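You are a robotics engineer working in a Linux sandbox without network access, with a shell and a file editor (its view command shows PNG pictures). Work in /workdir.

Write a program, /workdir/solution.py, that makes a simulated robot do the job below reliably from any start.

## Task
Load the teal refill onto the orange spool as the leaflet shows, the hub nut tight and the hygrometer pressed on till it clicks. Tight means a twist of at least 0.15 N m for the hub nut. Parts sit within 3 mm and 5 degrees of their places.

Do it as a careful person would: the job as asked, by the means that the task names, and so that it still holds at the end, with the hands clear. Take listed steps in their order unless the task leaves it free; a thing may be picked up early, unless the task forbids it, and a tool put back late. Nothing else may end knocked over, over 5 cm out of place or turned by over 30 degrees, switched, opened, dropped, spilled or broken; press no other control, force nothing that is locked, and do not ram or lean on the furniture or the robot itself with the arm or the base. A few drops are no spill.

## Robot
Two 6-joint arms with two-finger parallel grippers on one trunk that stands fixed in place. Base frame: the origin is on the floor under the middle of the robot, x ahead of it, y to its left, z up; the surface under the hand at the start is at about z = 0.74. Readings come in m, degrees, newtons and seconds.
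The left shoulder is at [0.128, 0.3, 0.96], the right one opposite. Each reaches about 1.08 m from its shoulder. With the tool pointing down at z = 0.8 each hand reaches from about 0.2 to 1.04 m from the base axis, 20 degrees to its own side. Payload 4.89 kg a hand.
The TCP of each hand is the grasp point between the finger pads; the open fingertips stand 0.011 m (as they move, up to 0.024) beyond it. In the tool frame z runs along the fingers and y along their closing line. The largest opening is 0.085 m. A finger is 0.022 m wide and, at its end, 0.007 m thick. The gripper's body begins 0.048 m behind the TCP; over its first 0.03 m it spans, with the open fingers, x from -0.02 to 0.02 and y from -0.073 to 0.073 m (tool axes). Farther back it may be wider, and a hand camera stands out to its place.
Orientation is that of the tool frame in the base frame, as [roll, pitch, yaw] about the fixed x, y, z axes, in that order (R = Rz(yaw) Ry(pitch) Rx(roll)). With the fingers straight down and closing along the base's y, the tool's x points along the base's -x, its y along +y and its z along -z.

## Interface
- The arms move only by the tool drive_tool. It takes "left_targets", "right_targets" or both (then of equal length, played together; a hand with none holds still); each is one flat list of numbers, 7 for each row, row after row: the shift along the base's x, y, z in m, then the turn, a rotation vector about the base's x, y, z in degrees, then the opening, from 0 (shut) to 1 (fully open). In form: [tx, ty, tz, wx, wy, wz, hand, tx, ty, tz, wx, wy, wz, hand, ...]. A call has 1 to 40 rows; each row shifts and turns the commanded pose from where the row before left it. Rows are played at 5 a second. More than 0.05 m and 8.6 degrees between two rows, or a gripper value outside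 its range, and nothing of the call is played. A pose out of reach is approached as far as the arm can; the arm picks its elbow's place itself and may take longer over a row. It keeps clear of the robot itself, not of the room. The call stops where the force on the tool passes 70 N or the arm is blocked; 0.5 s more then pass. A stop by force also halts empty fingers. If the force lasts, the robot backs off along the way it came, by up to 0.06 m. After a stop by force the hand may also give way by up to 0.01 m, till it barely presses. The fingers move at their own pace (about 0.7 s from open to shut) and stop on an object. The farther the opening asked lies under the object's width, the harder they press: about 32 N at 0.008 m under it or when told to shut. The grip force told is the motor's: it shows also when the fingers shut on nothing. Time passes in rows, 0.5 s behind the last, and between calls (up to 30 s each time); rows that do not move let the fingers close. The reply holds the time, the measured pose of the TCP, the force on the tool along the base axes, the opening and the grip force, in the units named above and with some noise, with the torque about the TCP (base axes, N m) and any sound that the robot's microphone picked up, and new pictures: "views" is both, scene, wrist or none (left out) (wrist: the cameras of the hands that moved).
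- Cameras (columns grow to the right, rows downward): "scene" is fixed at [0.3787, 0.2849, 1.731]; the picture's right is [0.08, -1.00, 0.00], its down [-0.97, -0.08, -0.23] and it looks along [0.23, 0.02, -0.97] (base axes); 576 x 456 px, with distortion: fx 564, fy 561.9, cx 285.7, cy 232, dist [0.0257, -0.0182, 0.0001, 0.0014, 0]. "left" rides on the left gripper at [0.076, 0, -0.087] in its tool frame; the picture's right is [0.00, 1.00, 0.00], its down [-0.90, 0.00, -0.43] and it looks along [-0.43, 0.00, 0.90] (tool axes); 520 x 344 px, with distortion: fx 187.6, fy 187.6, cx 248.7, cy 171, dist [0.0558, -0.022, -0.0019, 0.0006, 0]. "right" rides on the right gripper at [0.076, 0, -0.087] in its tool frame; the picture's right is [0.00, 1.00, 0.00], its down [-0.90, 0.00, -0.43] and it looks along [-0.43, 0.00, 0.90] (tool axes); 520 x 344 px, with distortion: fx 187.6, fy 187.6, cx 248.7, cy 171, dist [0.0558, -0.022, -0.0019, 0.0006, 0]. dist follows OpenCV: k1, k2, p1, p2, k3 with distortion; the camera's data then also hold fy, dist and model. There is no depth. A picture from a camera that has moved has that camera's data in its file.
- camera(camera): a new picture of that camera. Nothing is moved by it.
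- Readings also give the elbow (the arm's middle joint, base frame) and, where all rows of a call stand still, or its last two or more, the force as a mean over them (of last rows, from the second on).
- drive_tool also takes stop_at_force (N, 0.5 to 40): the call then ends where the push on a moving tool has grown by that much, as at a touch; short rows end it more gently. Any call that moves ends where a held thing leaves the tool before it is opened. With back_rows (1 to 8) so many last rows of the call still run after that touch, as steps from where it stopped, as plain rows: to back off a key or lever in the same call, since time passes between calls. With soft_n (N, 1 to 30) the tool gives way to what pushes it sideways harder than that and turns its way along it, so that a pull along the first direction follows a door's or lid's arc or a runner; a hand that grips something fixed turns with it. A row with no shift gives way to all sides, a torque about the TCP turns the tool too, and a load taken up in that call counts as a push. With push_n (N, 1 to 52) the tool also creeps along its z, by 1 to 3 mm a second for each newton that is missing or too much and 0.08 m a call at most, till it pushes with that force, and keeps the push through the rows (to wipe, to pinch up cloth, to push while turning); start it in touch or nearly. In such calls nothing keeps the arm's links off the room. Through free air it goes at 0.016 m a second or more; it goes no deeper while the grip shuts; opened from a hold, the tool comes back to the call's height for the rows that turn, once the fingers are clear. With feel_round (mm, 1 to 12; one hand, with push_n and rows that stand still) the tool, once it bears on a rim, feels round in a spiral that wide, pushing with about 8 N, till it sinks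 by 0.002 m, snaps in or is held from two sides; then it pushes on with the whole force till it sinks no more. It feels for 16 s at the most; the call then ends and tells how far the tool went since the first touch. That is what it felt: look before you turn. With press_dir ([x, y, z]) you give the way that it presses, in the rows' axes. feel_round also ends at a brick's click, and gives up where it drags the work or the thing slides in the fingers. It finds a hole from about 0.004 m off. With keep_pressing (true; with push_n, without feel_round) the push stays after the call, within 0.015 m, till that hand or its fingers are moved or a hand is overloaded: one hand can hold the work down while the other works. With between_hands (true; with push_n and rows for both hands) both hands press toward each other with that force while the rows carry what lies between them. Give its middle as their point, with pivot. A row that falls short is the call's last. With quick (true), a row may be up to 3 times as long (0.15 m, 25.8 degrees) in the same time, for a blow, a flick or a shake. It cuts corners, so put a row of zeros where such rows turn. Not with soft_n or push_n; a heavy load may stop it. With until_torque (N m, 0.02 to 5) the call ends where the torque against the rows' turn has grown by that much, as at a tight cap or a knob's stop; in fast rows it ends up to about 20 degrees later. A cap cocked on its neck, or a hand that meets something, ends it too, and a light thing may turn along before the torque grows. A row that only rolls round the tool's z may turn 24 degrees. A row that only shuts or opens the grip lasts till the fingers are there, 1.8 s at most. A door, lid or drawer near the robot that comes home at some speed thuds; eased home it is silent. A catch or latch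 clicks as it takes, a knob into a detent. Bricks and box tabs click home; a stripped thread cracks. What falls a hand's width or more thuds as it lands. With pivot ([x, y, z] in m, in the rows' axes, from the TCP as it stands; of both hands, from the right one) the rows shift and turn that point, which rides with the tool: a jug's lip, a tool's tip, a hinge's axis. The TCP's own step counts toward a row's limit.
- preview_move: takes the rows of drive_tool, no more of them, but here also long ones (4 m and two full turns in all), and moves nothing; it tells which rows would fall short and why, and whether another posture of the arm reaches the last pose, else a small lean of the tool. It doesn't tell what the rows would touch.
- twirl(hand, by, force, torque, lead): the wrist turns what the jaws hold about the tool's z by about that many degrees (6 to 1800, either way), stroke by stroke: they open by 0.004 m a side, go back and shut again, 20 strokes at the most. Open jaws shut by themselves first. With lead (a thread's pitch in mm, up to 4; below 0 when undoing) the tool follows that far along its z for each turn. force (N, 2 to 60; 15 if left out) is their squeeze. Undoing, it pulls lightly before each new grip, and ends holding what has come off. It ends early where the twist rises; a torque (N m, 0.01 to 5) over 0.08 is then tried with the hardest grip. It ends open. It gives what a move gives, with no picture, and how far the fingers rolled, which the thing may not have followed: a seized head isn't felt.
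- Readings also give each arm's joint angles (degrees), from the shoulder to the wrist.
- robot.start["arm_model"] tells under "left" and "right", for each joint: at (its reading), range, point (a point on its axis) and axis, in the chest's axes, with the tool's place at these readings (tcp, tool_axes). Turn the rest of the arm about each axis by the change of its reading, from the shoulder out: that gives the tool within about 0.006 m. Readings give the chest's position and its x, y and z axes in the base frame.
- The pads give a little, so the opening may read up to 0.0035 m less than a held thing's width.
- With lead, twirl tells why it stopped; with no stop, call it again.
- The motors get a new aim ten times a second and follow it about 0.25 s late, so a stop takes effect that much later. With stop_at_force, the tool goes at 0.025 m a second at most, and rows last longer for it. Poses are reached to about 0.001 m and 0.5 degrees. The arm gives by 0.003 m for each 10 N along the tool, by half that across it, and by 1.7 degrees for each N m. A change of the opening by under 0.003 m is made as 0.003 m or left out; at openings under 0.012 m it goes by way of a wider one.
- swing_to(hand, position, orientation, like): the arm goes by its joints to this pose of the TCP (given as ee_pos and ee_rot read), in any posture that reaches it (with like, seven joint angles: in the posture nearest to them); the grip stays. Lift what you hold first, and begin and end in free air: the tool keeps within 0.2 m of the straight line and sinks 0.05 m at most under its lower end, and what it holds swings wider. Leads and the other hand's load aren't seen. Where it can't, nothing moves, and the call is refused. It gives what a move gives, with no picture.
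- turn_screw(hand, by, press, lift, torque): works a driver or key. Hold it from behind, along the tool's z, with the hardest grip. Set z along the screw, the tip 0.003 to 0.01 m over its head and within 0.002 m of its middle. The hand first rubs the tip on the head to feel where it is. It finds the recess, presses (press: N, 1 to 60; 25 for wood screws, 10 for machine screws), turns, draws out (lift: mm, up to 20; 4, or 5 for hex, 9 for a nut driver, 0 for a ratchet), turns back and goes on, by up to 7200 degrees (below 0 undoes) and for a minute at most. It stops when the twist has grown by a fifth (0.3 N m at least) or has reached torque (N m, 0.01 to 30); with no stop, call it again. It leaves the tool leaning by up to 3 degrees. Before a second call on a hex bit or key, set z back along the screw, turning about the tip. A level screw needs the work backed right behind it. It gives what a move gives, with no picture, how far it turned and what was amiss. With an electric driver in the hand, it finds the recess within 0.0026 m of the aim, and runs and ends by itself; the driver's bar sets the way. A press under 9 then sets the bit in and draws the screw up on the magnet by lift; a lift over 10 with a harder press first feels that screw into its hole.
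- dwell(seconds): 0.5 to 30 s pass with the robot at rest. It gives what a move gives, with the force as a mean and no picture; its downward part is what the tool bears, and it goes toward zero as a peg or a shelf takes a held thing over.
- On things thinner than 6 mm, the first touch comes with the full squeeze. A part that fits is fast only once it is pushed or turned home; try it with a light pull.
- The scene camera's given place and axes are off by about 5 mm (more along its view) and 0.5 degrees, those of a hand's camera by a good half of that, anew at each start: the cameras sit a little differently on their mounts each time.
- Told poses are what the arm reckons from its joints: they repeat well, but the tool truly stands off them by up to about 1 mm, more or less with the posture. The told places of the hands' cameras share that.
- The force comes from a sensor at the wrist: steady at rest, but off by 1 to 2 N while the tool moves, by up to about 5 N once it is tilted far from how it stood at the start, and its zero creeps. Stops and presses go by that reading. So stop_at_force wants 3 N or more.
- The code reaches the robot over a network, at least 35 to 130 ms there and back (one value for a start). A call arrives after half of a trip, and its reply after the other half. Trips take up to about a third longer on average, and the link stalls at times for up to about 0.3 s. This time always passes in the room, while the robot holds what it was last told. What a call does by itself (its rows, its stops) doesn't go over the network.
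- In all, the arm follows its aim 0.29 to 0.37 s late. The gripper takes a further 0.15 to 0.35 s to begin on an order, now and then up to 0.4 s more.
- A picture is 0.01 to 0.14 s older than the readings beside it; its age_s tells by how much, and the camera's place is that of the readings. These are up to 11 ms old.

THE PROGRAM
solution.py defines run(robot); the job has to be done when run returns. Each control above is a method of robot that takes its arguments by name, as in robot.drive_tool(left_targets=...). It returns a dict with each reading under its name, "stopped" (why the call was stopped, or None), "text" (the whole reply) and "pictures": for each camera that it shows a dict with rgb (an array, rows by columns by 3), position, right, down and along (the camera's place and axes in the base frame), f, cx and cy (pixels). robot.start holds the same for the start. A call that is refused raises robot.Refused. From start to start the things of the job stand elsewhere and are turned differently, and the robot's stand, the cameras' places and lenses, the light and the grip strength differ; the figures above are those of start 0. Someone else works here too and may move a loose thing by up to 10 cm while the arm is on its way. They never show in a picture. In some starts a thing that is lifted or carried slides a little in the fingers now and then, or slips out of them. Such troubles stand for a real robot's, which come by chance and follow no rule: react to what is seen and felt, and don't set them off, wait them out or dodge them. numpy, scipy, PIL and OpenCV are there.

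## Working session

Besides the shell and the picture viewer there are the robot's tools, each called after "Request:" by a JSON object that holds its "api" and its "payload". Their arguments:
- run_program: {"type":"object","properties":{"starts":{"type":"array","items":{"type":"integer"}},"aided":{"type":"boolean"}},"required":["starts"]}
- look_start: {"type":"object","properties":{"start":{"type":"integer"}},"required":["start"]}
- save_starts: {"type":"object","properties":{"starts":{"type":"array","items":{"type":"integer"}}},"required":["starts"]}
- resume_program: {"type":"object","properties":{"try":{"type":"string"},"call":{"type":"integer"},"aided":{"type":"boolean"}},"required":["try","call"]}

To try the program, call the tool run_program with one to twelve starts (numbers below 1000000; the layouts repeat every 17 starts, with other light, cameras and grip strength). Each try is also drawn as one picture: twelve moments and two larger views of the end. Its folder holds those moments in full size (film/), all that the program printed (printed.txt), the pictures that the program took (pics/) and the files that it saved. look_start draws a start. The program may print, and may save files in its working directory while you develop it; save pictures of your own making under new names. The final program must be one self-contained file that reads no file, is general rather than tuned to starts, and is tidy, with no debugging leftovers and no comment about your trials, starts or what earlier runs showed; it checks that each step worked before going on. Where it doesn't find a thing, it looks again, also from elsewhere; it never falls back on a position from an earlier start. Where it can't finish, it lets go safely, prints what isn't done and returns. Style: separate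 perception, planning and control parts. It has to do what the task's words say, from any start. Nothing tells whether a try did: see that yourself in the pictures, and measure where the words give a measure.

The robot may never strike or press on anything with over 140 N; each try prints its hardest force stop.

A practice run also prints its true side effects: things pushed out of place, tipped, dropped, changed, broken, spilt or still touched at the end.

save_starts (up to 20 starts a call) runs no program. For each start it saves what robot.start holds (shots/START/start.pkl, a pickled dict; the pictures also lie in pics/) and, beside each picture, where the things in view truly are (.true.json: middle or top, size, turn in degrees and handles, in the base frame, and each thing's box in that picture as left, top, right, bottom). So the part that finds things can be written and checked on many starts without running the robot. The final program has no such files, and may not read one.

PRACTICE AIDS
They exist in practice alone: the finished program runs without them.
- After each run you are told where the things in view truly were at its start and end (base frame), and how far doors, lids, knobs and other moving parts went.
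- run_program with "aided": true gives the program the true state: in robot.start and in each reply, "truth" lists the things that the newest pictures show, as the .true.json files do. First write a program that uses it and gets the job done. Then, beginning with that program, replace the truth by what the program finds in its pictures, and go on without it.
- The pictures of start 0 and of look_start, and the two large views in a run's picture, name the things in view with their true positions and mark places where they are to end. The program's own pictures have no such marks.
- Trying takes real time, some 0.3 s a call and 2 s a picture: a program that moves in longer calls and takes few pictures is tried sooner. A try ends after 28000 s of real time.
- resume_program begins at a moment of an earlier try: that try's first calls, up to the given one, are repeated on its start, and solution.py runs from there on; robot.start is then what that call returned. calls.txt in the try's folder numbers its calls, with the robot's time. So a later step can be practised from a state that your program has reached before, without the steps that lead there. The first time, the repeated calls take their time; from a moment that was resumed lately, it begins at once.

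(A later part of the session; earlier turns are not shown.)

```bash
cd /workdir && ls && cat src/g_job.py
```

```text
bak22
bak25
base.py
build.sh
dev.py
e1.py
e10.py
e11.py
e12.py
e13.py
e14.py
e15.py
e16.py
e17.py
e18.py
e19.py
e20.py
e5.py
e6.py
e7.py
e8.py
e9.py
ed.py
ex.py
final_try.py
inject.py
inject2.py
last.sh
lib.py
pics
prev_rows.npy
runs
shots
sm.sh
solution.py
src
start0
t1.py
t10.py
t11.py
t12.py
t13.py
t14.py
t15.py
t16.py
t17.py
t18.py
t19.py
t2.py
t20.py
t21.py
t22.py
t23.py
t24.py
t25.py
t26.py
t27.py
t28.py
t29.py
t3.py
t30.py
t31.py
t32.py
t33.py
t34.py
t35.py
t36.py
t37.py
t38.py
t39.py
t4.py
t40.py
t41.py
t42.pkl
t42.py
t43.py
t44.py
t5.py
t6.py
t7.py
t8.py
t9.py
tr.sh
unused.py
v
vis.py
x_prev.py
# =============================================================================
# The job
# =============================================================================

PARKED = (0.42, -0.25, 1.10)  # where the right hand waits, out of the scene camera's way
CLEAR_HEIGHT = 0.90
REST_HEIGHT = 1.05
SURVEY_PLACES = ((-0.08, 0.08), (0.08, 0.04), (0.10, -0.16), (-0.10, -0.12))  # in the board's frame
UPRIGHT_LEANS = range(-45, 46, 5)
SIDE_LEANS = (-90, -80, -70, -45, 45, 70, 80, 90)
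AFFORDABLE = 1.5  # highest cost of a grasp that is still tried
ATTEMPTS = 14

TOUCH = 4.0
SPOOL_COMES_ALONG = 3.8  # a weight that no small part has by itself
SEATING_FORCE = 8.0
CLICK_FORCE = 24.0

# The hand's push keeps the spool from turning on the board while the nut is turned.
RUNNING_PUSH = 8.0
SEAT_TORQUE = 0.12
PROOF_PUSH = 14.0
PROOF_TURN = 9.0
PROOF_TORQUE = 0.4
AMPLY_TIGHT = 0.26
TIGHT = 0.18
MAX_STROKES = 12
THREAD_PITCH = 0.0035
COCKED_HEIGHT = 0.0045  # a nut that resists higher up than this sits askew on the thread
NUT_CLEAR = NUT.grip_width + 0.016


class Job:
    """The whole task. The left hand does the work, with its own camera as its eye."""

    def __init__(self, robot):
        self.robot = robot
        self.hand = Hand(robot, "left")
        self.scene = self.planner = self.mount_error = self.load = None
        self.overview = []
        self.fastened = set()
        self.interrupted = False

    # ----- the order of work -----

    def work(self):
        self.persist("find the board", self.find_work_place)
        self.persist("set up the lower spool half", self.set_up)
        for part in PARTS[1:]:
            self.persist(f"mount the {part.name}", functools.partial(self.mount, part))

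    def persist(self, name, step):
        """Repeat a step until it has seen that its result holds."""
        for _ in range(ATTEMPTS):
            try:
                if self.interrupted:
                    self.recover()
                if step():
                    return
            except (Setback, ValueError) as setback:
                print(f"{name}: {setback}")
                self.interrupted = True
        raise Setback(f"could not {name}")

    def recover(self):
        """Rise clear of the work, with the part if it is still held."""
        if self.load and not self.hand.holds(self.load.part):
            self.scene.poses[self.load.part] = settled(self.scene, self.load.part, self.hand.pose @ self.load.grip)
            self.scene.fallen |= {self.load.part}.intersection(SMALL_PARTS)
            self.load = None
        if not self.load and self.hand.opening == 0.0:
            self.hand.set_opening(self.hand.width + 0.006)
        self.hand.feel(self.hand.pose.shifted(Z * max(0.002, CLEAR_HEIGHT - self.hand.pose.p[2])), 15.0)
        self.interrupted = False

    def withdraw(self):
        """Put down what is still held and take the hand away."""
        if self.load:
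            self.set_aside()
        if self.planner:
            self.travel(self.planner.home(tool_pose(Z * REST_HEIGHT)))
        return True

    def report(self):
        mounted = self.scene.mounted if self.scene else []
        undone = [part.name for part in PARTS
                  if part not in mounted or (part in (NUT, HYGROMETER) and part not in self.fastened)]
        print("Not done: " + ", ".join(undone) if undone else "The spool is loaded.")

    # ----- moving and looking -----

    def travel(self, goal):
        corners = self.planner.route(self.hand.pose, goal, max(self.hand.width, self.hand.opening), self.load)
        self.hand.move(*corners, goal, step=0.025 if self.load else 0.04)

    def view(self):
        view = View(self.hand.picture(), self.mount_error, self.hand.width)
        trace_view(view)  #DEV
        return view

    def past_load(self, view):
        return view.behind(self.load.part, view.tool @ self.load.grip) if self.load else view

    def look_at(self, target, yaws=(-25.0, 25.0), distance=0.12, back=0.0):
        if not self.load:
            self.hand.opening = MAX_OPENING
        views = []
        for yaw in sorted(yaws, reverse=tool_angles(self.hand.pose)[0] > 0):
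            self.travel(self.planner.viewpoint(target, yaw, distance, back))
            views.append(self.past_load(self.view()))
        return views

    def survey(self, yaw=0.0):
        return [view for x, y in SURVEY_PLACES for view in self.look_at(self.scene.board.apply([x, y, 0]), [yaw], 0.18)]

    def find_work_place(self):
        Hand(self.robot, "right").move(tool_pose(PARKED))
        board, clearness = find_board([View(self.robot.camera(camera="scene")["pictures"]["scene"]), self.view()])
        if clearness < 0.15:
            self.hand.move(self.hand.pose.shifted([0.03, -0.04, 0.0]))
            raise Setback("the board is not in sight")
        self.scene = Scene(board)
        self.planner = Planner(self.scene, ArmShape(self.robot.start))
        self.overview = self.survey()
        board, clearness = find_board(self.overview)
        if clearness < 0.3:
            raise Setback("the board is not where it seemed to be")
        self.scene.board = board
        return True

    def note_parts(self, views, parts, quality=GLIMPSED):
        for part in parts:
            fit = find_part(views, part, self.scene)
            trace_note('note', part, fit)  #DEV
            if recognised(fit, quality):
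                self.scene.poses[part] = fit.pose

    def locate(self, part):
        """Find a loose part anew: where it was last seen, then near there, then anywhere."""
        hint, least = (CONVINCING, CONVINCING) if part in self.scene.fallen else (GLIMPSED, RECOGNISED)
        for yaw, proof in ((0.0, CONVINCING), (0.0, CONVINCING), (50.0, least), (-50.0, least)):
            if part not in self.scene.poses:
                self.note_parts(self.survey(yaw), [part], SUSPECTED)
            if part not in self.scene.poses:
                continue
            guess = self.scene.poses.pop(part)
            back = 0.06 if part is POD and guess.tilt < 45 else 0.0  # its slots hardly show from straight above
            views = self.look_at(part.centre(guess), (yaw - 25, yaw + 25), back=back)
            fit = examine(views, part, guess, self.scene)
            trace_note('locate', part, fit)  #DEV
            if recognised(fit) and fit.pose.tilt > 2.0:  # a slant is only told well by views from all around
                views += self.look_at(part.centre(fit.pose), (-85.0, 85.0), back=back)
                fit = examine(views, part, fit.pose, self.scene)
                trace_note('locate', part, fit)  #DEV
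            if any(self.scene.is_seated(part, pose) for pose in (fit.pose, part.flipped(fit.pose))):
                proof = RECOGNISED
            if recognised(fit, proof) and still_there(views[-1], part, fit.pose, self.scene.bodies()):
                self.scene.poses[part] = fit.pose
                return
            fit = find_part(views[-1:], part, self.scene, near=guess.p)
            trace_note('near', part, fit)  #DEV
            if recognised(fit, hint):
                self.scene.poses[part] = fit.pose
        self.scene.fallen |= {part}.intersection(SMALL_PARTS)
        raise Setback(f"the {part.name} is not in sight")

    def sight_spool(self, views):
        """Check where the spool stands, if need be from elsewhere. Returns the views that show it."""
        elsewhere = itertools.product((0.0, 60.0, -60.0), (0.12, -0.12))
        while not follow_spool(views, self.scene):
            yaw, side = next(elsewhere, (None, None))
            if yaw is None:
                raise Setback("the spool is not in sight")
            views = self.look_at(self.scene.poses[LOWER].p + side * heading(yaw + 90), [yaw], 0.24)
        trace_note('spool', LOWER, Fit(self.scene.poses[LOWER], LAST[0].quality, LAST[0].count))  #DEV
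        return views

    def check_grip(self):
        """See how the load sits in the fingers. Returns the view of what lies beyond it."""
        part, grip, view = self.load.part, self.load.grip, self.view()
        fit = fit_held(view, part, grip, self.scene.bodies())
        trace_note('held', part, fit, view.tool @ grip)  #DEV
        if recognised(fit, GLIMPSED):
            self.load.grip = view.tool.inverse() @ fit.pose
        return self.past_load(view)

    # ----- handling -----

    def pick(self, part, stance):
        pose = self.scene.poses[part]
        self.hand.opening = stance.opening
        try:
            self.travel(stance.tool.shifted(-APPROACH * stance.tool.axis))
        except Setback:
            self.planner.failed.append(stance.tool)
            raise
        if not still_there(self.view(), part, pose, self.scene.bodies(part)):
            raise Setback(f"the {part.name} has moved")
        free_force = self.hand.reading("force")[2]
        self.hand.feel(stance.tool, TOUCH)
        if np.linalg.norm(self.hand.pose.p - stance.tool.p) < 0.004:
            self.hand.set_opening(0.0)
        if not self.hand.holds(part):
            self.planner.failed.append(stance.tool)
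            raise Setback(f"the fingers did not get round the {part.name}")
        grip = self.hand.pose.inverse() @ self.scene.poses.pop(part)
        grip.p[1] = (stance.tool.inverse() @ pose).p[1]  # closing fingers centre the part
        self.load = Load(part, grip)
        off_board = self.scene.beyond_board(part.centre(pose)) > 0.03
        drift = 0.008 * off_board * unit((self.scene.board.p - pose.p) * [1, 1, 0])
        self.hand.move(self.hand.pose.shifted(Z * 0.02 + drift), step=0.005)
        if not self.hand.holds(part):
            raise Setback(f"the {part.name} slipped out")
        if part in SMALL_PARTS and free_force - self.hand.reading("force")[2] > SPOOL_COMES_ALONG:
            self.load = None
            self.planner.failed.append(stance.tool)
            self.hand.move(stance.tool, step=0.005)
            raise Setback(f"what was lifted is too heavy for the {part.name}")

    def plan_grasp(self, part, leans=UPRIGHT_LEANS, by_foot=False):
        pose = self.scene.poses[part]
        stance = self.planner.grasp(part, part.flipped(pose) if by_foot else pose, leans)
        trace_plan('grasp', stance)  #DEV
        return stance if stance and stance.cost < AFFORDABLE else None

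    def plan_release(self, places):
        stance = self.planner.release(self.load, places, tool_angles(self.hand.pose)[0])
        trace_plan('release', stance)  #DEV
        return stance

    def plan_seating(self):
        stance = self.plan_release(self.scene.seats(self.load.part))
        if stance is None:
            raise Setback(f"the {self.load.part.name} cannot be mounted as it is held")
        return stance

    def let_go(self, opening, pose):
        part, self.load = self.load.part, None
        self.scene.poses[part] = pose
        self.hand.set_opening(opening)
        self.hand.feel(self.hand.pose.shifted(Z * 0.03), 10.0)

    def set_down(self, places):
        """Put the held part down on the board at one of these poses or, failing that, as it is held."""
        def plan():
            return self.plan_release(places) or self.planner.plain_release(self.load, places[0])

        self.travel(plan().tool.shifted(Z * 0.025))
        self.check_grip()
        stance = plan()
        self.hand.move(stance.tool.shifted(Z * 0.015))
        free_force = self.hand.reading("force")[2]
        self.hand.feel(stance.tool.shifted(-Z * 0.012), TOUCH, step=0.002)
        self.hand.ease_off(free_force)
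        self.let_go(stance.opening, settled(self.scene, self.load.part, self.hand.pose @ self.load.grip))

    def set_aside(self):
        """Put the held part where there is room around it, as nearly upright as the grip allows."""
        part, slant = self.load.part, angle_between(self.load.grip.axis, -Z)
        places = self.scene.free_places(part, self.scene.board.p, 0.2)
        poses = [upright(places[0], yaw) for yaw in range(0, 360, 20)]
        if part in SMALL_PARTS and slant > 90 + MAX_RELEASE_LEAN:
            poses = [part.flipped(pose) for pose in poses]
        elif part in SMALL_PARTS and slant > MAX_RELEASE_LEAN:
            poses = [self.planner.side_rest(self.load, places)]
        self.set_down(poses)

    # ----- the steps -----

    def set_up(self):
        """Calibrate the camera on the lower half, and see that this stands level and well on the board."""
        if self.load:
            self.set_aside()
        if LOWER not in self.scene.poses:
            self.note_parts(self.overview, (UPPER, LOWER))
        if LOWER not in self.scene.poses:
            self.overview = self.survey(40.0)
            raise Setback("the lower spool half is not in sight")
        guess = self.scene.poses.pop(LOWER)
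        views = self.look_at(LOWER.centre(guess), (-100.0, 0.0, 100.0))
        error, fit = calibrate(views, guess, self.scene)
        trace_note(f'calibrate {np.round(error*[1e3,1e3,1e3,1,1,1],2)}', LOWER, fit)  #DEV
        if fit.quality < 0.45 or not all(still_there(view, LOWER, fit.pose, self.scene.bodies()) for view in views):
            self.overview = self.survey()
            raise Setback("the lower spool half has moved")
        self.mount_error, self.scene.poses[LOWER] = error, fit.pose
        for view in self.overview:
            view.correct(error)
        self.scene.board = find_board(self.overview)[0] or self.scene.board
        unseen = [part for part in (UPPER, REFILL, NUT, HYGROMETER, POD) if part not in self.scene.poses]
        self.note_parts(self.overview, unseen)
        if fit.pose.tilt < 2.0 and self.scene.beyond_board(fit.pose.p) < -0.015:
            self.scene.mounted = [LOWER]
            return True
        stance = self.plan_grasp(LOWER)
        if stance is None:
            raise Setback("the lower spool half is out of reach")
        self.pick(LOWER, stance)
        self.set_down([upright(self.scene.free_places(LOWER, fit.pose.p, 0.046)[0], fit.pose.yaw)])
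        return False

    def mount(self, part):
        """One round of work on a part. Returns whether it was seen to be in place and fastened."""
        if not self.load and self.is_mounted(part):
            if part in self.fastened or part not in (NUT, HYGROMETER):
                return True
            self.scene.mounted.remove(part)
            fasten = self.tighten_nut if part is NUT else self.press_hygrometer
            fasten()
            return False
        self.fastened.discard(part)
        if not self.load:
            self.locate(part)
            if self.scene.is_seated(part, self.scene.poses[part]):
                return False
            stance = self.plan_grasp(part)
            if stance is None:
                return self.bring_within_reach(part)
            self.pick(part, stance)
        self.insert(part)
        return False

    def bring_within_reach(self, part):
        """Move a part that cannot be taken as its mounting needs to a free place; if upside down, onto its side."""
        by_foot = self.scene.poses[part].tilt > 100
        stance = self.plan_grasp(part, SIDE_LEANS, by_foot) or self.plan_grasp(part, UPRIGHT_LEANS, by_foot)
        if stance is None:
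            if self.scene.off_axis(part.centre(self.scene.poses[part])) < UPPER.radius + part.radius + 0.02:
                self.slide_spool()
            raise Setback(f"the {part.name} is out of reach")
        self.pick(part, stance)
        self.set_aside()
        return False

    def slide_spool(self):
        """Take the spool by the top of its hub and slide it to where there is more room around it."""
        whole, pose = self.scene.spool
        hub = pose.p + Z * (NUT.seat + 0.002 + fingertip_reach(LOWER.grip_width))
        tool = tool_pose(hub, np.mean(self.planner.turning_range(hub, NUT_CLEAR)))
        self.hand.opening = NUT_CLEAR
        self.travel(tool.shifted(Z * 0.04))
        if not self.hand.feel(tool, TOUCH):
            self.hand.set_opening(0.0)
            self.hand.feel(tool.shifted(self.scene.free_places(whole, pose.p, 0.04)[0] - pose.p), 10.0)
            self.scene.move_spool(pose.shifted((self.hand.pose.p - hub) * [1, 1, 0]))

    def is_mounted(self, part):
        """If a part was last seen at its seat, look whether it sits there."""
        pose = self.scene.poses.get(part)
        if pose is None or self.scene.off_axis(pose.p) > NEAR_SEAT or pose.tilt > 90:
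            return False
        views = self.look_at(self.scene.seat(part).p + Z * part.height, distance=0.08)
        self.scene.mounted.append(part)
        if follow_spool(views, self.scene):
            fit = fit_seated(views, part, self.scene)
            trace_note('seated', part, fit, self.scene.seat(part))  #DEV
            if recognised(fit):
                self.scene.poses[part] = fit.pose
                if self.scene.is_seated(part, fit.pose, part in self.fastened):
                    return True
        self.scene.mounted.remove(part)
        return False

    def insert(self, part):
        """Bring the held part over the spool, line it up by sight and lower it onto its seat."""
        clearance = Z * (self.scene.spool[0].height + 0.008 - part.seat)
        yaw = 135.0 if part is NUT else 0.0
        stance = self.planner.release(self.load, self.scene.seats(part), yaw)
        self.load.tries += 1
        if stance is None or self.load.tries > 2:
            self.set_aside()
            return
        self.travel(self.planner.stand_off(stance.tool.shifted(clearance), part))
        views = self.sight_spool([self.check_grip()])
        self.travel(self.plan_seating().tool.shifted(clearance))
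        seen = follow_spool([*views, self.check_grip()], self.scene)
        seen and trace_note('spool', LOWER, Fit(self.scene.poses[LOWER], LAST[0].quality, LAST[0].count))  #DEV
        stance = self.plan_seating()
        if not seen or np.linalg.norm(stance.tool.p + clearance - self.hand.pose.p) > 0.02:
            raise Setback(f"the spool or the {part.name} has shifted")
        self.hand.move(stance.tool.shifted(clearance), step=0.01)
        free_force = self.hand.reading("force")[2]
        self.lower(part, stance.tool)
        self.hand.ease_off(free_force)
        if part is NUT:
            self.tighten_nut()
        else:
            self.let_go(stance.opening, self.scene.seat(part, (self.hand.pose @ self.load.grip).yaw))

    def lower(self, part, seated_tool):
        """Go down until the held part bears on its seat; if it catches on a rim, feel round for the way in."""
        def clicked():
            return part is HYGROMETER and self.hand.clicks > clicks

        def shortfall():
            trace_plan(f'lower {1000*(self.hand.pose.p[2]-seated_tool.p[2]):.1f}', None)  #DEV
            return self.hand.pose.p[2] - seated_tool.p[2] - part.slack

        clicks, force = self.hand.clicks, TOUCH if part is REFILL else SEATING_FORCE
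        step = 0.002 if part in (NUT, HYGROMETER) else 0.004
        seated = self.hand.feel(seated_tool.shifted(-Z * 0.007), force, step)
        if seated and not clicked() and shortfall() > 0:
            sank = self.hand.feel_round(force) > 0.0025
            seated = shortfall() < 0.002 * sank
        if not (seated or clicked()):
            raise Setback(f"the {part.name} did not find its seat")
        if part is HYGROMETER and (clicked() or self.hand.press(CLICK_FORCE)):
            self.fastened.add(HYGROMETER)

    def tighten_nut(self):
        """Screw the nut down in strokes. Once it resists, short firm turns with a fresh grip prove it tight."""
        def is_down():
            return self.scene.poses[NUT].p[2] - self.scene.seat(NUT).p[2] < COCKED_HEIGHT

        resisted, proofs = False, []
        for _ in range(MAX_STROKES):
            if resisted:
                proofs.append(self.turn_nut(-PROOF_TURN, PROOF_PUSH, PROOF_TORQUE))
                if max(proofs) > (AMPLY_TIGHT if len(proofs) < 3 else TIGHT):
                    self.fastened.add(NUT)
                    break
                resisted = proofs[-1] > SEAT_TORQUE
            elif self.turn_nut(-360.0, RUNNING_PUSH, SEAT_TORQUE) >= SEAT_TORQUE:
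                resisted = is_down()
                if not resisted:
                    self.turn_nut(360.0, RUNNING_PUSH, PROOF_TORQUE)
        self.hand.feel(self.hand.pose.shifted(Z * 0.03), 10.0)
        if NUT not in self.fastened and is_down():
            self.scene.poses[NUT] = NUT.flipped(self.scene.poses[NUT])
            raise Setback("the hub nut does not take the thread this way up")

    def take_nut(self, angle):
        """Close the upright hand on the nut where it sits on the hub, with the most room for a turn by angle."""
        place = self.scene.poses[NUT].p + Z * (0.0025 + fingertip_reach(NUT.grip_width))
        self.hand.opening = NUT_CLEAR
        tool = tool_pose(place, self.planner.turning_range(place, NUT_CLEAR)[int(angle < 0)])
        if np.linalg.norm(self.hand.pose.p - place) < 0.015:
            self.hand.move(tool)
        else:
            self.travel(tool.shifted(Z * 0.025))
            self.hand.feel(tool, TOUCH)
        self.hand.set_opening(0.0)
        if not self.hand.holds(NUT):
            raise Setback("the fingers did not close on the hub nut")
        self.load = Load(NUT, self.hand.pose.inverse() @ self.scene.poses.pop(NUT))

    def turn_nut(self, angle, push, torque):
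        """One stroke, as far as there is room, ending with open fingers. Returns the twist, torque at the most."""
        if not self.load:
            self.take_nut(angle)
        start = self.hand.pose
        free_force, free_torque = self.hand.reading("force")[2], self.hand.reading("ft_torque")[2]
        nut, (yaw, lean) = start @ self.load.grip, tool_angles(start)
        low, high = self.planner.turning_range(start.p, NUT.grip_width)
        if np.linalg.norm(lean) > 4:
            low = max(low, yaw - 60.0)
        try:
            stopped = self.hand.screw(np.clip(yaw + angle, min(low, yaw), max(high, yaw)) - yaw, nut.p, push, torque)
            twist = torque if stopped else self.hand.reading("ft_torque")[2] - free_torque
            self.hand.ease_off(free_force)
        finally:
            x, y, by_hand = (self.hand.pose @ self.load.grip).p
            by_thread = nut.p[2] + THREAD_PITCH * (tool_angles(self.hand.pose)[0] - yaw) / 360
            height = self.scene.seat(NUT).p[2]
            height += np.clip(max(by_hand, by_thread) - height, 0.0, NUT.slack)
            self.load, self.scene.poses[NUT] = None, upright([x, y, height])
        trace_plan(f'stroke {tool_angles(self.hand.pose)[0] - yaw:.0f} {stopped} T{twist:.2f} z {1000*(by_hand-self.scene.seat(NUT).p[2]):.1f} {1000*(height-self.scene.seat(NUT).p[2]):.1f}', None)  #DEV
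        self.hand.set_opening(NUT_CLEAR)
        return twist

    def press_hygrometer(self):
        """Press the hygrometer home with the shut fingertips."""
        top = self.scene.poses[HYGROMETER].p + Z * (HYGROMETER.height + fingertip_reach(0.0))
        self.hand.set_opening(0.0)
        self.travel(tool_pose(top + Z * 0.012))
        clicks = self.hand.clicks
        if not self.hand.feel(tool_pose(top - Z * 0.005), TOUCH, step=0.002):
            raise Setback("the fingertips missed the hygrometer")
        if self.hand.clicks > clicks or self.hand.press(1.4 * CLICK_FORCE):
            self.fastened.add(HYGROMETER)
        self.hand.move(tool_pose(top + Z * 0.03), step=0.01)


def run(robot):
    job = Job(robot)
    trace_job(job)  #DEV
    for phase in (job.work, functools.partial(job.persist, "withdraw", job.withdraw)):
        try:
            phase()
        except Setback as setback:
            print(setback)
    job.report()
```

```bash
cd /workdir && cat src/e_plan.py
```

```text
# =============================================================================
# Planning
# =============================================================================

CARRY_HEIGHT = 0.852
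LEAFLET_SLOPE = 0.46
LEAFLET_TOP = 1.02
MAX_YAW = 142.0
MAX_ROLL = 166.0
FOLDED = 0.222  # any nearer to the shoulder, the wrist meets the robot's body
MAX_LEAN = 47.0
MAX_RELEASE_LEAN = 57.0
CAMERA_BULK = 0.028
APPROACH = 0.045
NEAR_SEAT = 0.012
SNUG_DEPTH = {REFILL: 0.013, POD: 0.014}  # the last stretch to the seat, where the fingers may brush the hub


class Scene:
    """What is known of the work place: the board, the last seen pose of each part, and what is mounted."""

    def __init__(self, board):
        self.board = board
        self.poses = {}
        self.mounted = []
        self.fallen = set()  # small parts that may lie any way up

    def bodies(self, without=None):
        left_out = () if without is None else (without, *without.members)
        return [(part, pose) for part, pose in self.poses.items() if part not in left_out]

    def beyond_board(self, points):
        """How far points lie outside the board's outline; negative over the board."""
        local = (np.asarray(points) - self.board.p) @ self.board.R
        return (np.abs(local[..., :2]) - BOARD_SIZE / 2).max(-1)

    def behind_board(self, points):
        return (points - self.board.p) @ self.board.R[:, 0] - BOARD_SIZE[0] / 2

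    def ground(self, points, margin=0.0):
        return np.where(self.beyond_board(points) < margin, self.board.p[2], TABLE_Z)

    def is_next(self, part):
        return bool(self.mounted) and part in PARTS[len(self.mounted):][:1]

    def off_axis(self, point):
        return np.linalg.norm((point - self.poses[LOWER].p)[:2])

    def levels(self, part, centre):
        """Heights at which a part may rest with its middle over a point, the likeliest first."""
        if self.is_next(part) and self.off_axis(centre) < NEAR_SEAT:
            return [self.seat(part).p[2]]
        levels = [float(self.ground(centre, margin)) for margin in (0.005, 0.0, 0.02)]
        if self.is_next(part) and UPPER in self.mounted and self.off_axis(centre) < UPPER.radius:
            levels = [self.seat(UPPER).p[2] + UPPER.tubes[1].high]
        return list(dict.fromkeys(levels))

    def credibility(self, part, pose):
        """Lower where other things may pass for a part: behind and well right of the board, and inside the spool."""
        point = part.centre(pose)
        beside = (self.board.p - point) @ self.board.R[:, 1] - BOARD_SIZE[1] / 2
        doubts = [ramp(self.behind_board(point), 0.02, 0.05), ramp(beside, 0.075, 0.115)]
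        if part in self.fallen and self.mounted and not self.is_seated(part, pose):
            whole, place = self.spool
            doubts.append(ramp(np.mean(whole.distances(place, part.core(pose)) == 0), 0.05, 0.25))
        return 1 - 0.6 * max(doubts)

    @property
    def wall(self):
        """The wall stands just left of the board's leftmost corner."""
        return self.board.p[1] + np.abs(self.board.R[1, :2]) @ BOARD_SIZE / 2

    def intrusion(self, points, radius):
        """How far balls reach out of the free room: leaflets lean behind and right of the board."""
        local = (points - self.board.p) @ self.board.R
        lean = LEAFLET_SLOPE * local[:, 2]
        behind = self.behind_board(points) + radius - 0.015 - lean
        beside = np.minimum(radius - local[:, 1] - BOARD_SIZE[1] / 2 - 0.085, local[:, 0] + radius - lean - 0.06)
        return np.maximum(np.minimum(np.maximum(behind, beside), LEAFLET_TOP + radius - points[:, 2]), 0.0)

    @property
    def spool(self):
        """All mounted parts as one, and its pose."""
        lead = UPPER if UPPER in self.mounted else LOWER
        return assembly(tuple(self.mounted)), upright(self.poses[LOWER].p, self.poses[lead].yaw)

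    def move_spool(self, pose):
        change = pose @ self.spool[1].inverse()
        self.poses.update({part: change @ self.poses[part] for part in self.mounted})

    def seat(self, part, yaw=0.0):
        """Where a part belongs on the spool."""
        x, y, _ = self.poses[POD if part is HYGROMETER else LOWER].p
        return upright([x, y, self.poses[LOWER].p[2] + part.seat], yaw)

    def seats(self, part):
        """The seat in all turns that match the leaflet: straps and holes in line with the lower half's holes."""
        step = {REFILL: 180 / HOLE_COUNT, UPPER: 360 / HOLE_COUNT}.get(part, 15.0)
        return [self.seat(part, self.poses[LOWER].yaw + angle) for angle in np.arange(0, 360, step)]

    def is_seated(self, part, pose, fastened=False):
        """Whether a pose is on the part's seat; a nut that is not fastened may be anywhere on its thread."""
        error = part.centre(pose) - part.centre(self.poses[LOWER].shifted(Z * part.seat))
        highest = NUT.slack if part is NUT and not fastened else 0.0025
        return (np.hypot(error[0], error[1]) < 0.003 and -0.003 < error[2] < highest
                and np.radians(pose.tilt) * part.radius < 0.0024)

    def free_places(self, part, near, reach):
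        """Places on the board within reach of near that leave room around a part, the roomiest first."""
        span = np.arange(-reach, reach, 0.005)
        points = np.array([[near[0] + x, near[1] + y, self.board.p[2]] for x in span for y in span])
        away = np.linalg.norm((points - near)[:, :2], axis=1)
        size = max(part.radius, part.height / 2)
        rooms = [np.linalg.norm((points - other.centre(pose))[:, :2], axis=1) - other.radius - size
                 for other, pose in self.bodies(part)]
        rooms += [-self.beyond_board(points) - 0.02, self.wall - points[:, 1] - 0.15, -self.behind_board(points) - 0.08]
        rooms = np.minimum(rooms, 0.06)
        score = np.where(away < reach, rooms.min(0) + 0.2 * rooms.sum(0) - 0.05 * away, -np.inf)
        places = []
        while len(places) < 4 and score.max() > -np.inf:
            places.append(points[score.argmax()])
            score[(np.linalg.norm(points - places[-1], axis=1) < 0.05) | (rooms.min(0) < 0.015)] = -np.inf
        return places


class ArmShape:
    """Where the wrist of the left arm stands for a tool pose."""

    def __init__(self, start):
        model = start["arm_model"]["left"]
        points = np.array(model["point"]) + start["chest position"]
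        tcp, across = np.array(model["tcp"]) + start["chest position"], np.array(model["axis"][1])
        tool_axis = np.array(model["tool_axes"])[:, 2]
        self.shoulder = points[0]
        self.tool_length = (tcp - points[5]) @ tool_axis
        self.tool_offset = (points[0] - points[5]) @ across
        self.elbow_offset = (points[4] - points[5]) @ across
        self.wrist_length = np.linalg.norm(tcp - self.tool_length * tool_axis - points[5])
        self.reach = sum(np.linalg.norm(np.cross(points[b] - points[a], across)) for a, b in ((1, 3), (3, 4)))

    def balls(self, tool):
        """Centres and radii of balls around the wrist, or None where the arm cannot take the pose."""
        wrist = tool.p - self.tool_length * tool.axis
        away = wrist - self.shoulder
        span = np.hypot(away[0], away[1])
        if span < self.tool_offset + 0.08:
            return None
        bearing = np.degrees(np.arctan2(away[1], away[0]) + np.arcsin(self.tool_offset / span))
        across = heading(bearing + 90)
        link = unit(np.cross(tool.axis, across))
        joint = wrist - self.wrist_length * link
        forearm_end = joint + self.elbow_offset * across
        roll = bearing - tool_angles(tool)[0]
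        roll += wrap(np.degrees(np.arctan2(tool.R[:, 1] @ link, -tool.R[:, 0] @ link)) - roll)
        if (abs(roll) > MAX_ROLL or np.linalg.norm(joint - self.shoulder) < FOLDED
                or np.linalg.norm(forearm_end - self.shoulder) > self.reach - 0.01):
            return None
        centres = [tool.apply(-0.18 * Z), wrist, wrist - 0.025 * tool.axis, joint, forearm_end + 0.03 * across]
        return np.array(centres), np.array([0.045, 0.05, 0.05, 0.055, 0.04])


@dataclass
class Stance:
    """A planned tool pose and opening, with its cost."""
    tool: Pose
    opening: float
    cost: float


@dataclass
class Load:
    """A held part, its pose in the tool frame, and how often its mounting was tried in this grip."""
    part: Part
    grip: Pose
    tries: int = 0


def lowest_point(tool, width, load):
    """Height of the lowest point of hand, camera and load."""
    hand = tool.apply(np.concatenate(gripper_blocks(width)))[:, 2].min()
    camera = tool.apply(CAMERA_MOUNT.p)[2] - CAMERA_BULK
    return min(hand, camera, load.part.lowest(tool @ load.grip) if load else np.inf)


def grips(part, leans):
    """Ways to hold a part, as stances in the part's frame. The tool leans about its closing line."""
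    reach = fingertip_reach(part.grip_width)
    sides = (1, -1) if part.grip_radius else (0,)
    yaws = range(0, 360, 10)
    for (rank, lowest), lean, yaw, side in itertools.product(enumerate(part.grip_heights), leans, yaws, sides):
        R = turn(Z * yaw) @ turn(Y * lean) @ TOOL_DOWN
        cos, sin, _ = heading(abs(lean))
        overlap = 0.004 if abs(lean) < (40 if part in (NUT, HYGROMETER) else 60) else 0.009
        height = lowest + overlap * cos + FINGER_WIDTH / 2 * sin if abs(lean) < 60 else part.height / 3
        touch = side * part.grip_radius * R[:, 1] + Z * height
        on_strap = part is REFILL and abs(wrap(yaw, 90)) < 20
        end_on = part is POD and 20 < lean < 60  # the camera would see only the cap
        cost = 0.5 * rank + 0.008 * abs(wrap(lean, 90)) + 0.05 * on_strap + 0.4 * end_on
        yield Stance(Pose(touch - (reach - overlap) * R[:, 2], R), part.grip_width, cost)


def cheapest(stances, complete):
    """The best of stances whose cost can only grow by being completed; None if all are barred."""
    best = None
    for stance in sorted(stances, key=lambda stance: stance.cost):
        if stance.cost >= (best.cost if best else np.inf):
            break
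        stance = complete(stance)
        if stance.cost < (best.cost if best else np.inf):
            best = stance
    return best


def gap_cost(gap):
    return np.inf if gap < 0.0012 else 30 * max(0.0, 0.008 - gap)


class Planner:
    """Chooses tool poses and ways that keep hand, camera and wrist clear of the room and the parts."""

    def __init__(self, scene, arm):
        self.scene, self.arm = scene, arm
        self.failed = []  # tool poses in which a grasp did not work

    def room_cost(self, tool, width):
        """Cost of a tool pose for nearing the wall, the leaflets and the table; inf where it is barred."""
        balls = self.arm.balls(tool)
        if balls is None or abs(tool_angles(tool)[0]) > MAX_YAW:
            return np.inf
        hand = tool.apply(np.concatenate(gripper_blocks(width)))
        points = np.concatenate([hand, [tool.apply(CAMERA_MOUNT.p)], balls[0]])
        radii = np.concatenate([np.zeros(len(hand)), [CAMERA_BULK], balls[1]])
        to_wall = self.scene.wall - (points[:, 1] + radii).max()
        to_ground = (points[:, 2] - radii - self.scene.ground(points, 0.003)).min()
        if to_wall < 0 or to_ground < 0.001:
            return np.inf
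        intrusion = self.scene.intrusion(points, radii)
        dips = self.scene.board.p[2] + 0.002 - points[self.scene.beyond_board(points) > 0.02, 2]  # other boards
        return 20 * max(0.0, 0.012 - to_wall) + 30 * (intrusion.max() + intrusion.mean()) + 40 * dips.max(initial=0.0)

    def part_gap(self, tool, width, without):
        """Smallest distance from the hand to any part but one."""
        hand, camera = tool.apply(np.concatenate(gripper_blocks(width))), tool.apply([CAMERA_MOUNT.p])
        return min((min(part.distances(pose, hand).min(), part.distances(pose, camera)[0] - CAMERA_BULK)
                    for part, pose in self.scene.bodies(without)
                    if np.linalg.norm(pose.p - tool.p) < part.radius + 0.2), default=1.0)

    def grasp(self, part, pose, leans):
        """The best stance from which to close on a part, or None."""
        def complete(stance):
            path = [stance.tool.shifted(-back * stance.tool.axis) for back in (0.0, 0.02, APPROACH)]
            cost = stance.cost + self.room_cost(stance.tool, part.grip_width)
            if cost == np.inf:
                return replace(stance, cost=cost)
            options = []
            for margin, penalty in ((0.024, 0.0), (0.014, 0.1), (0.007, 0.3)):
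                opening = min(part.grip_width + margin, MAX_OPENING)
                gap = min(self.part_gap(tool, opening, part) for tool in path)
                room = max(self.room_cost(tool, opening) for tool in path[::2])
                options.append(Stance(stance.tool, opening, cost + penalty + room + gap_cost(gap)))
                if gap > 0.008 and room < 0.05:
                    break
            return min(options, key=lambda option: option.cost)

        stances = []
        for grip in grips(part, leans):
            tool = pose @ grip.tool
            yaw, lean = tool_angles(tool)
            if np.linalg.norm(lean) < MAX_LEAN:
                repeats = sum(np.linalg.norm(old.p - tool.p) < 0.02 and abs(old.R[:, 1] @ tool.R[:, 1]) > 0.9
                              for old in self.failed)
                cost = grip.cost + 0.004 * np.linalg.norm(lean) + 0.001 * abs(yaw) + 0.3 * repeats
                stances.append(replace(grip, tool=tool, cost=cost))
        return cheapest(stances, complete)

    def release(self, load, places, yaw):
        """The best stance in which to let go of a held part at one of these poses, the tool's yaw near yaw."""
        def complete(stance):
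            tool = stance.tool.shifted(Z * SNUG_DEPTH.get(part, 0.003))
            for margin in (0.004,) if part.grip_radius else (0.020, 0.012, 0.004):
                opening = min(part.grip_width + margin, MAX_OPENING)
                if min(self.part_gap(tool, width, part) for width in (opening, part.grip_width)) > 0.001:
                    room = max(self.room_cost(tool.shifted(Z * up), opening) for up in (0.0, 0.08))
                    return Stance(stance.tool, opening, stance.cost + room + 2 * (0.02 - margin))
            return replace(stance, cost=np.inf)

        part = load.part
        tools = [place @ load.grip.inverse() for place in places]
        return cheapest([Stance(tool, 0.0, 0.002 * abs(tool_angles(tool)[0] - yaw)) for tool in tools
                         if angle_between(tool.axis, -Z) < MAX_RELEASE_LEAN], complete)

    def plain_release(self, load, place):
        """The upright tool, with the held part just touching the board where that pose would have it."""
        part, tool = load.part, tool_pose(place.p)
        shift = part.centre(place) - part.centre(tool @ load.grip)
        shift[2] = self.scene.board.p[2] - lowest_point(tool, part.grip_width, load)
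        return Stance(tool.shifted(shift), min(part.grip_width + 0.012, MAX_OPENING), 0.0)

    def side_rest(self, load, places):
        """How to lay a held part on its side at one of these places, best so that it can then be taken by its top."""
        def cost(pose):
            laying = self.release(load, [pose], 0.0)
            taking = laying and self.grasp(part, pose, (-45, 45))
            return laying.cost + min(taking.cost if taking else np.inf, 2.0) if laying else np.inf

        part, grip = load.part, load.grip
        rolled = Pose(np.zeros(3), turn(Z * np.degrees(np.arctan2(grip.R[2, 1], grip.R[2, 0]))).T)
        return min((part.lying(place + Z * part.radius, bearing) @ rolled
                    for place in places for bearing in range(-180, 180, 20)), key=cost)

    def stand_off(self, hover, part):
        """A pose beside hover from which the camera sees the spool past the held part."""
        aside = part.radius + 0.045 if part.radius > 0.04 else 0.05
        across = unit(hover.R[:, 1] * [1, 1, 0])
        tools = [hover.shifted(side * aside * across + Z * 0.03) for side in (1, -1)]
        return min(tools, key=lambda tool: self.room_cost(tool, part.grip_width))

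    def turning_range(self, centre, width):
        """The widest range of yaws through which the upright tool can turn freely at a place."""
        yaws = np.arange(-135.0, 135.1, 15.0)
        free = [self.room_cost(tool_pose(centre, yaw), width) < 0.3
                and self.part_gap(tool_pose(centre, yaw), width, NUT) > 0.0012 for yaw in yaws]
        runs = [[yaw for yaw, _ in run] for ok, run in itertools.groupby(zip(yaws, free), lambda pair: pair[1]) if ok]
        widest = max(runs, key=len, default=[0.0])
        return widest[0], widest[-1]

    def viewpoint(self, target, yaw, distance, back):
        """A tool pose that shows target clear of the fingers, drawn back from wall and leaflets."""
        tool = tool_pose(target + Z * distance + (0.03 - back) * heading(yaw), yaw)
        tool.p[2] = max(tool.p[2], CARRY_HEIGHT + fingertip_reach(0.0))
        home = self.home(tool)
        return next((t for t in [tool, *tool_path(tool, home, 0.01)] if self.room_cost(t, MAX_OPENING) < 0.01), home)

    def home(self, tool):
        """The same orientation at a place where the hand can turn freely."""
        place = self.scene.board.apply([-0.10, -0.09, 0.0])
        return Pose(np.array([place[0], place[1], tool.p[2]]), tool.R)

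    def route(self, start, goal, width, load=None):
        """Corners of a way that rises, crosses above all parts and ends over goal."""
        level = max(CARRY_HEIGHT + t.p[2] - lowest_point(t, width, load)
                    for t in [start, *tool_path(start, goal, 1.0, 15.0)])
        ends = [t.shifted(Z * max(0.0, level - t.p[2])) for t in (start, goal)]
        allowed = max(self.room_cost(t, width) for t in ends) + 0.1
        if all(self.room_cost(t, width) <= allowed for t in tool_path(*ends, 0.04, 20.0)):
            return ends
        return [ends[0], self.home(ends[0]), self.home(ends[1]), ends[1]]
```

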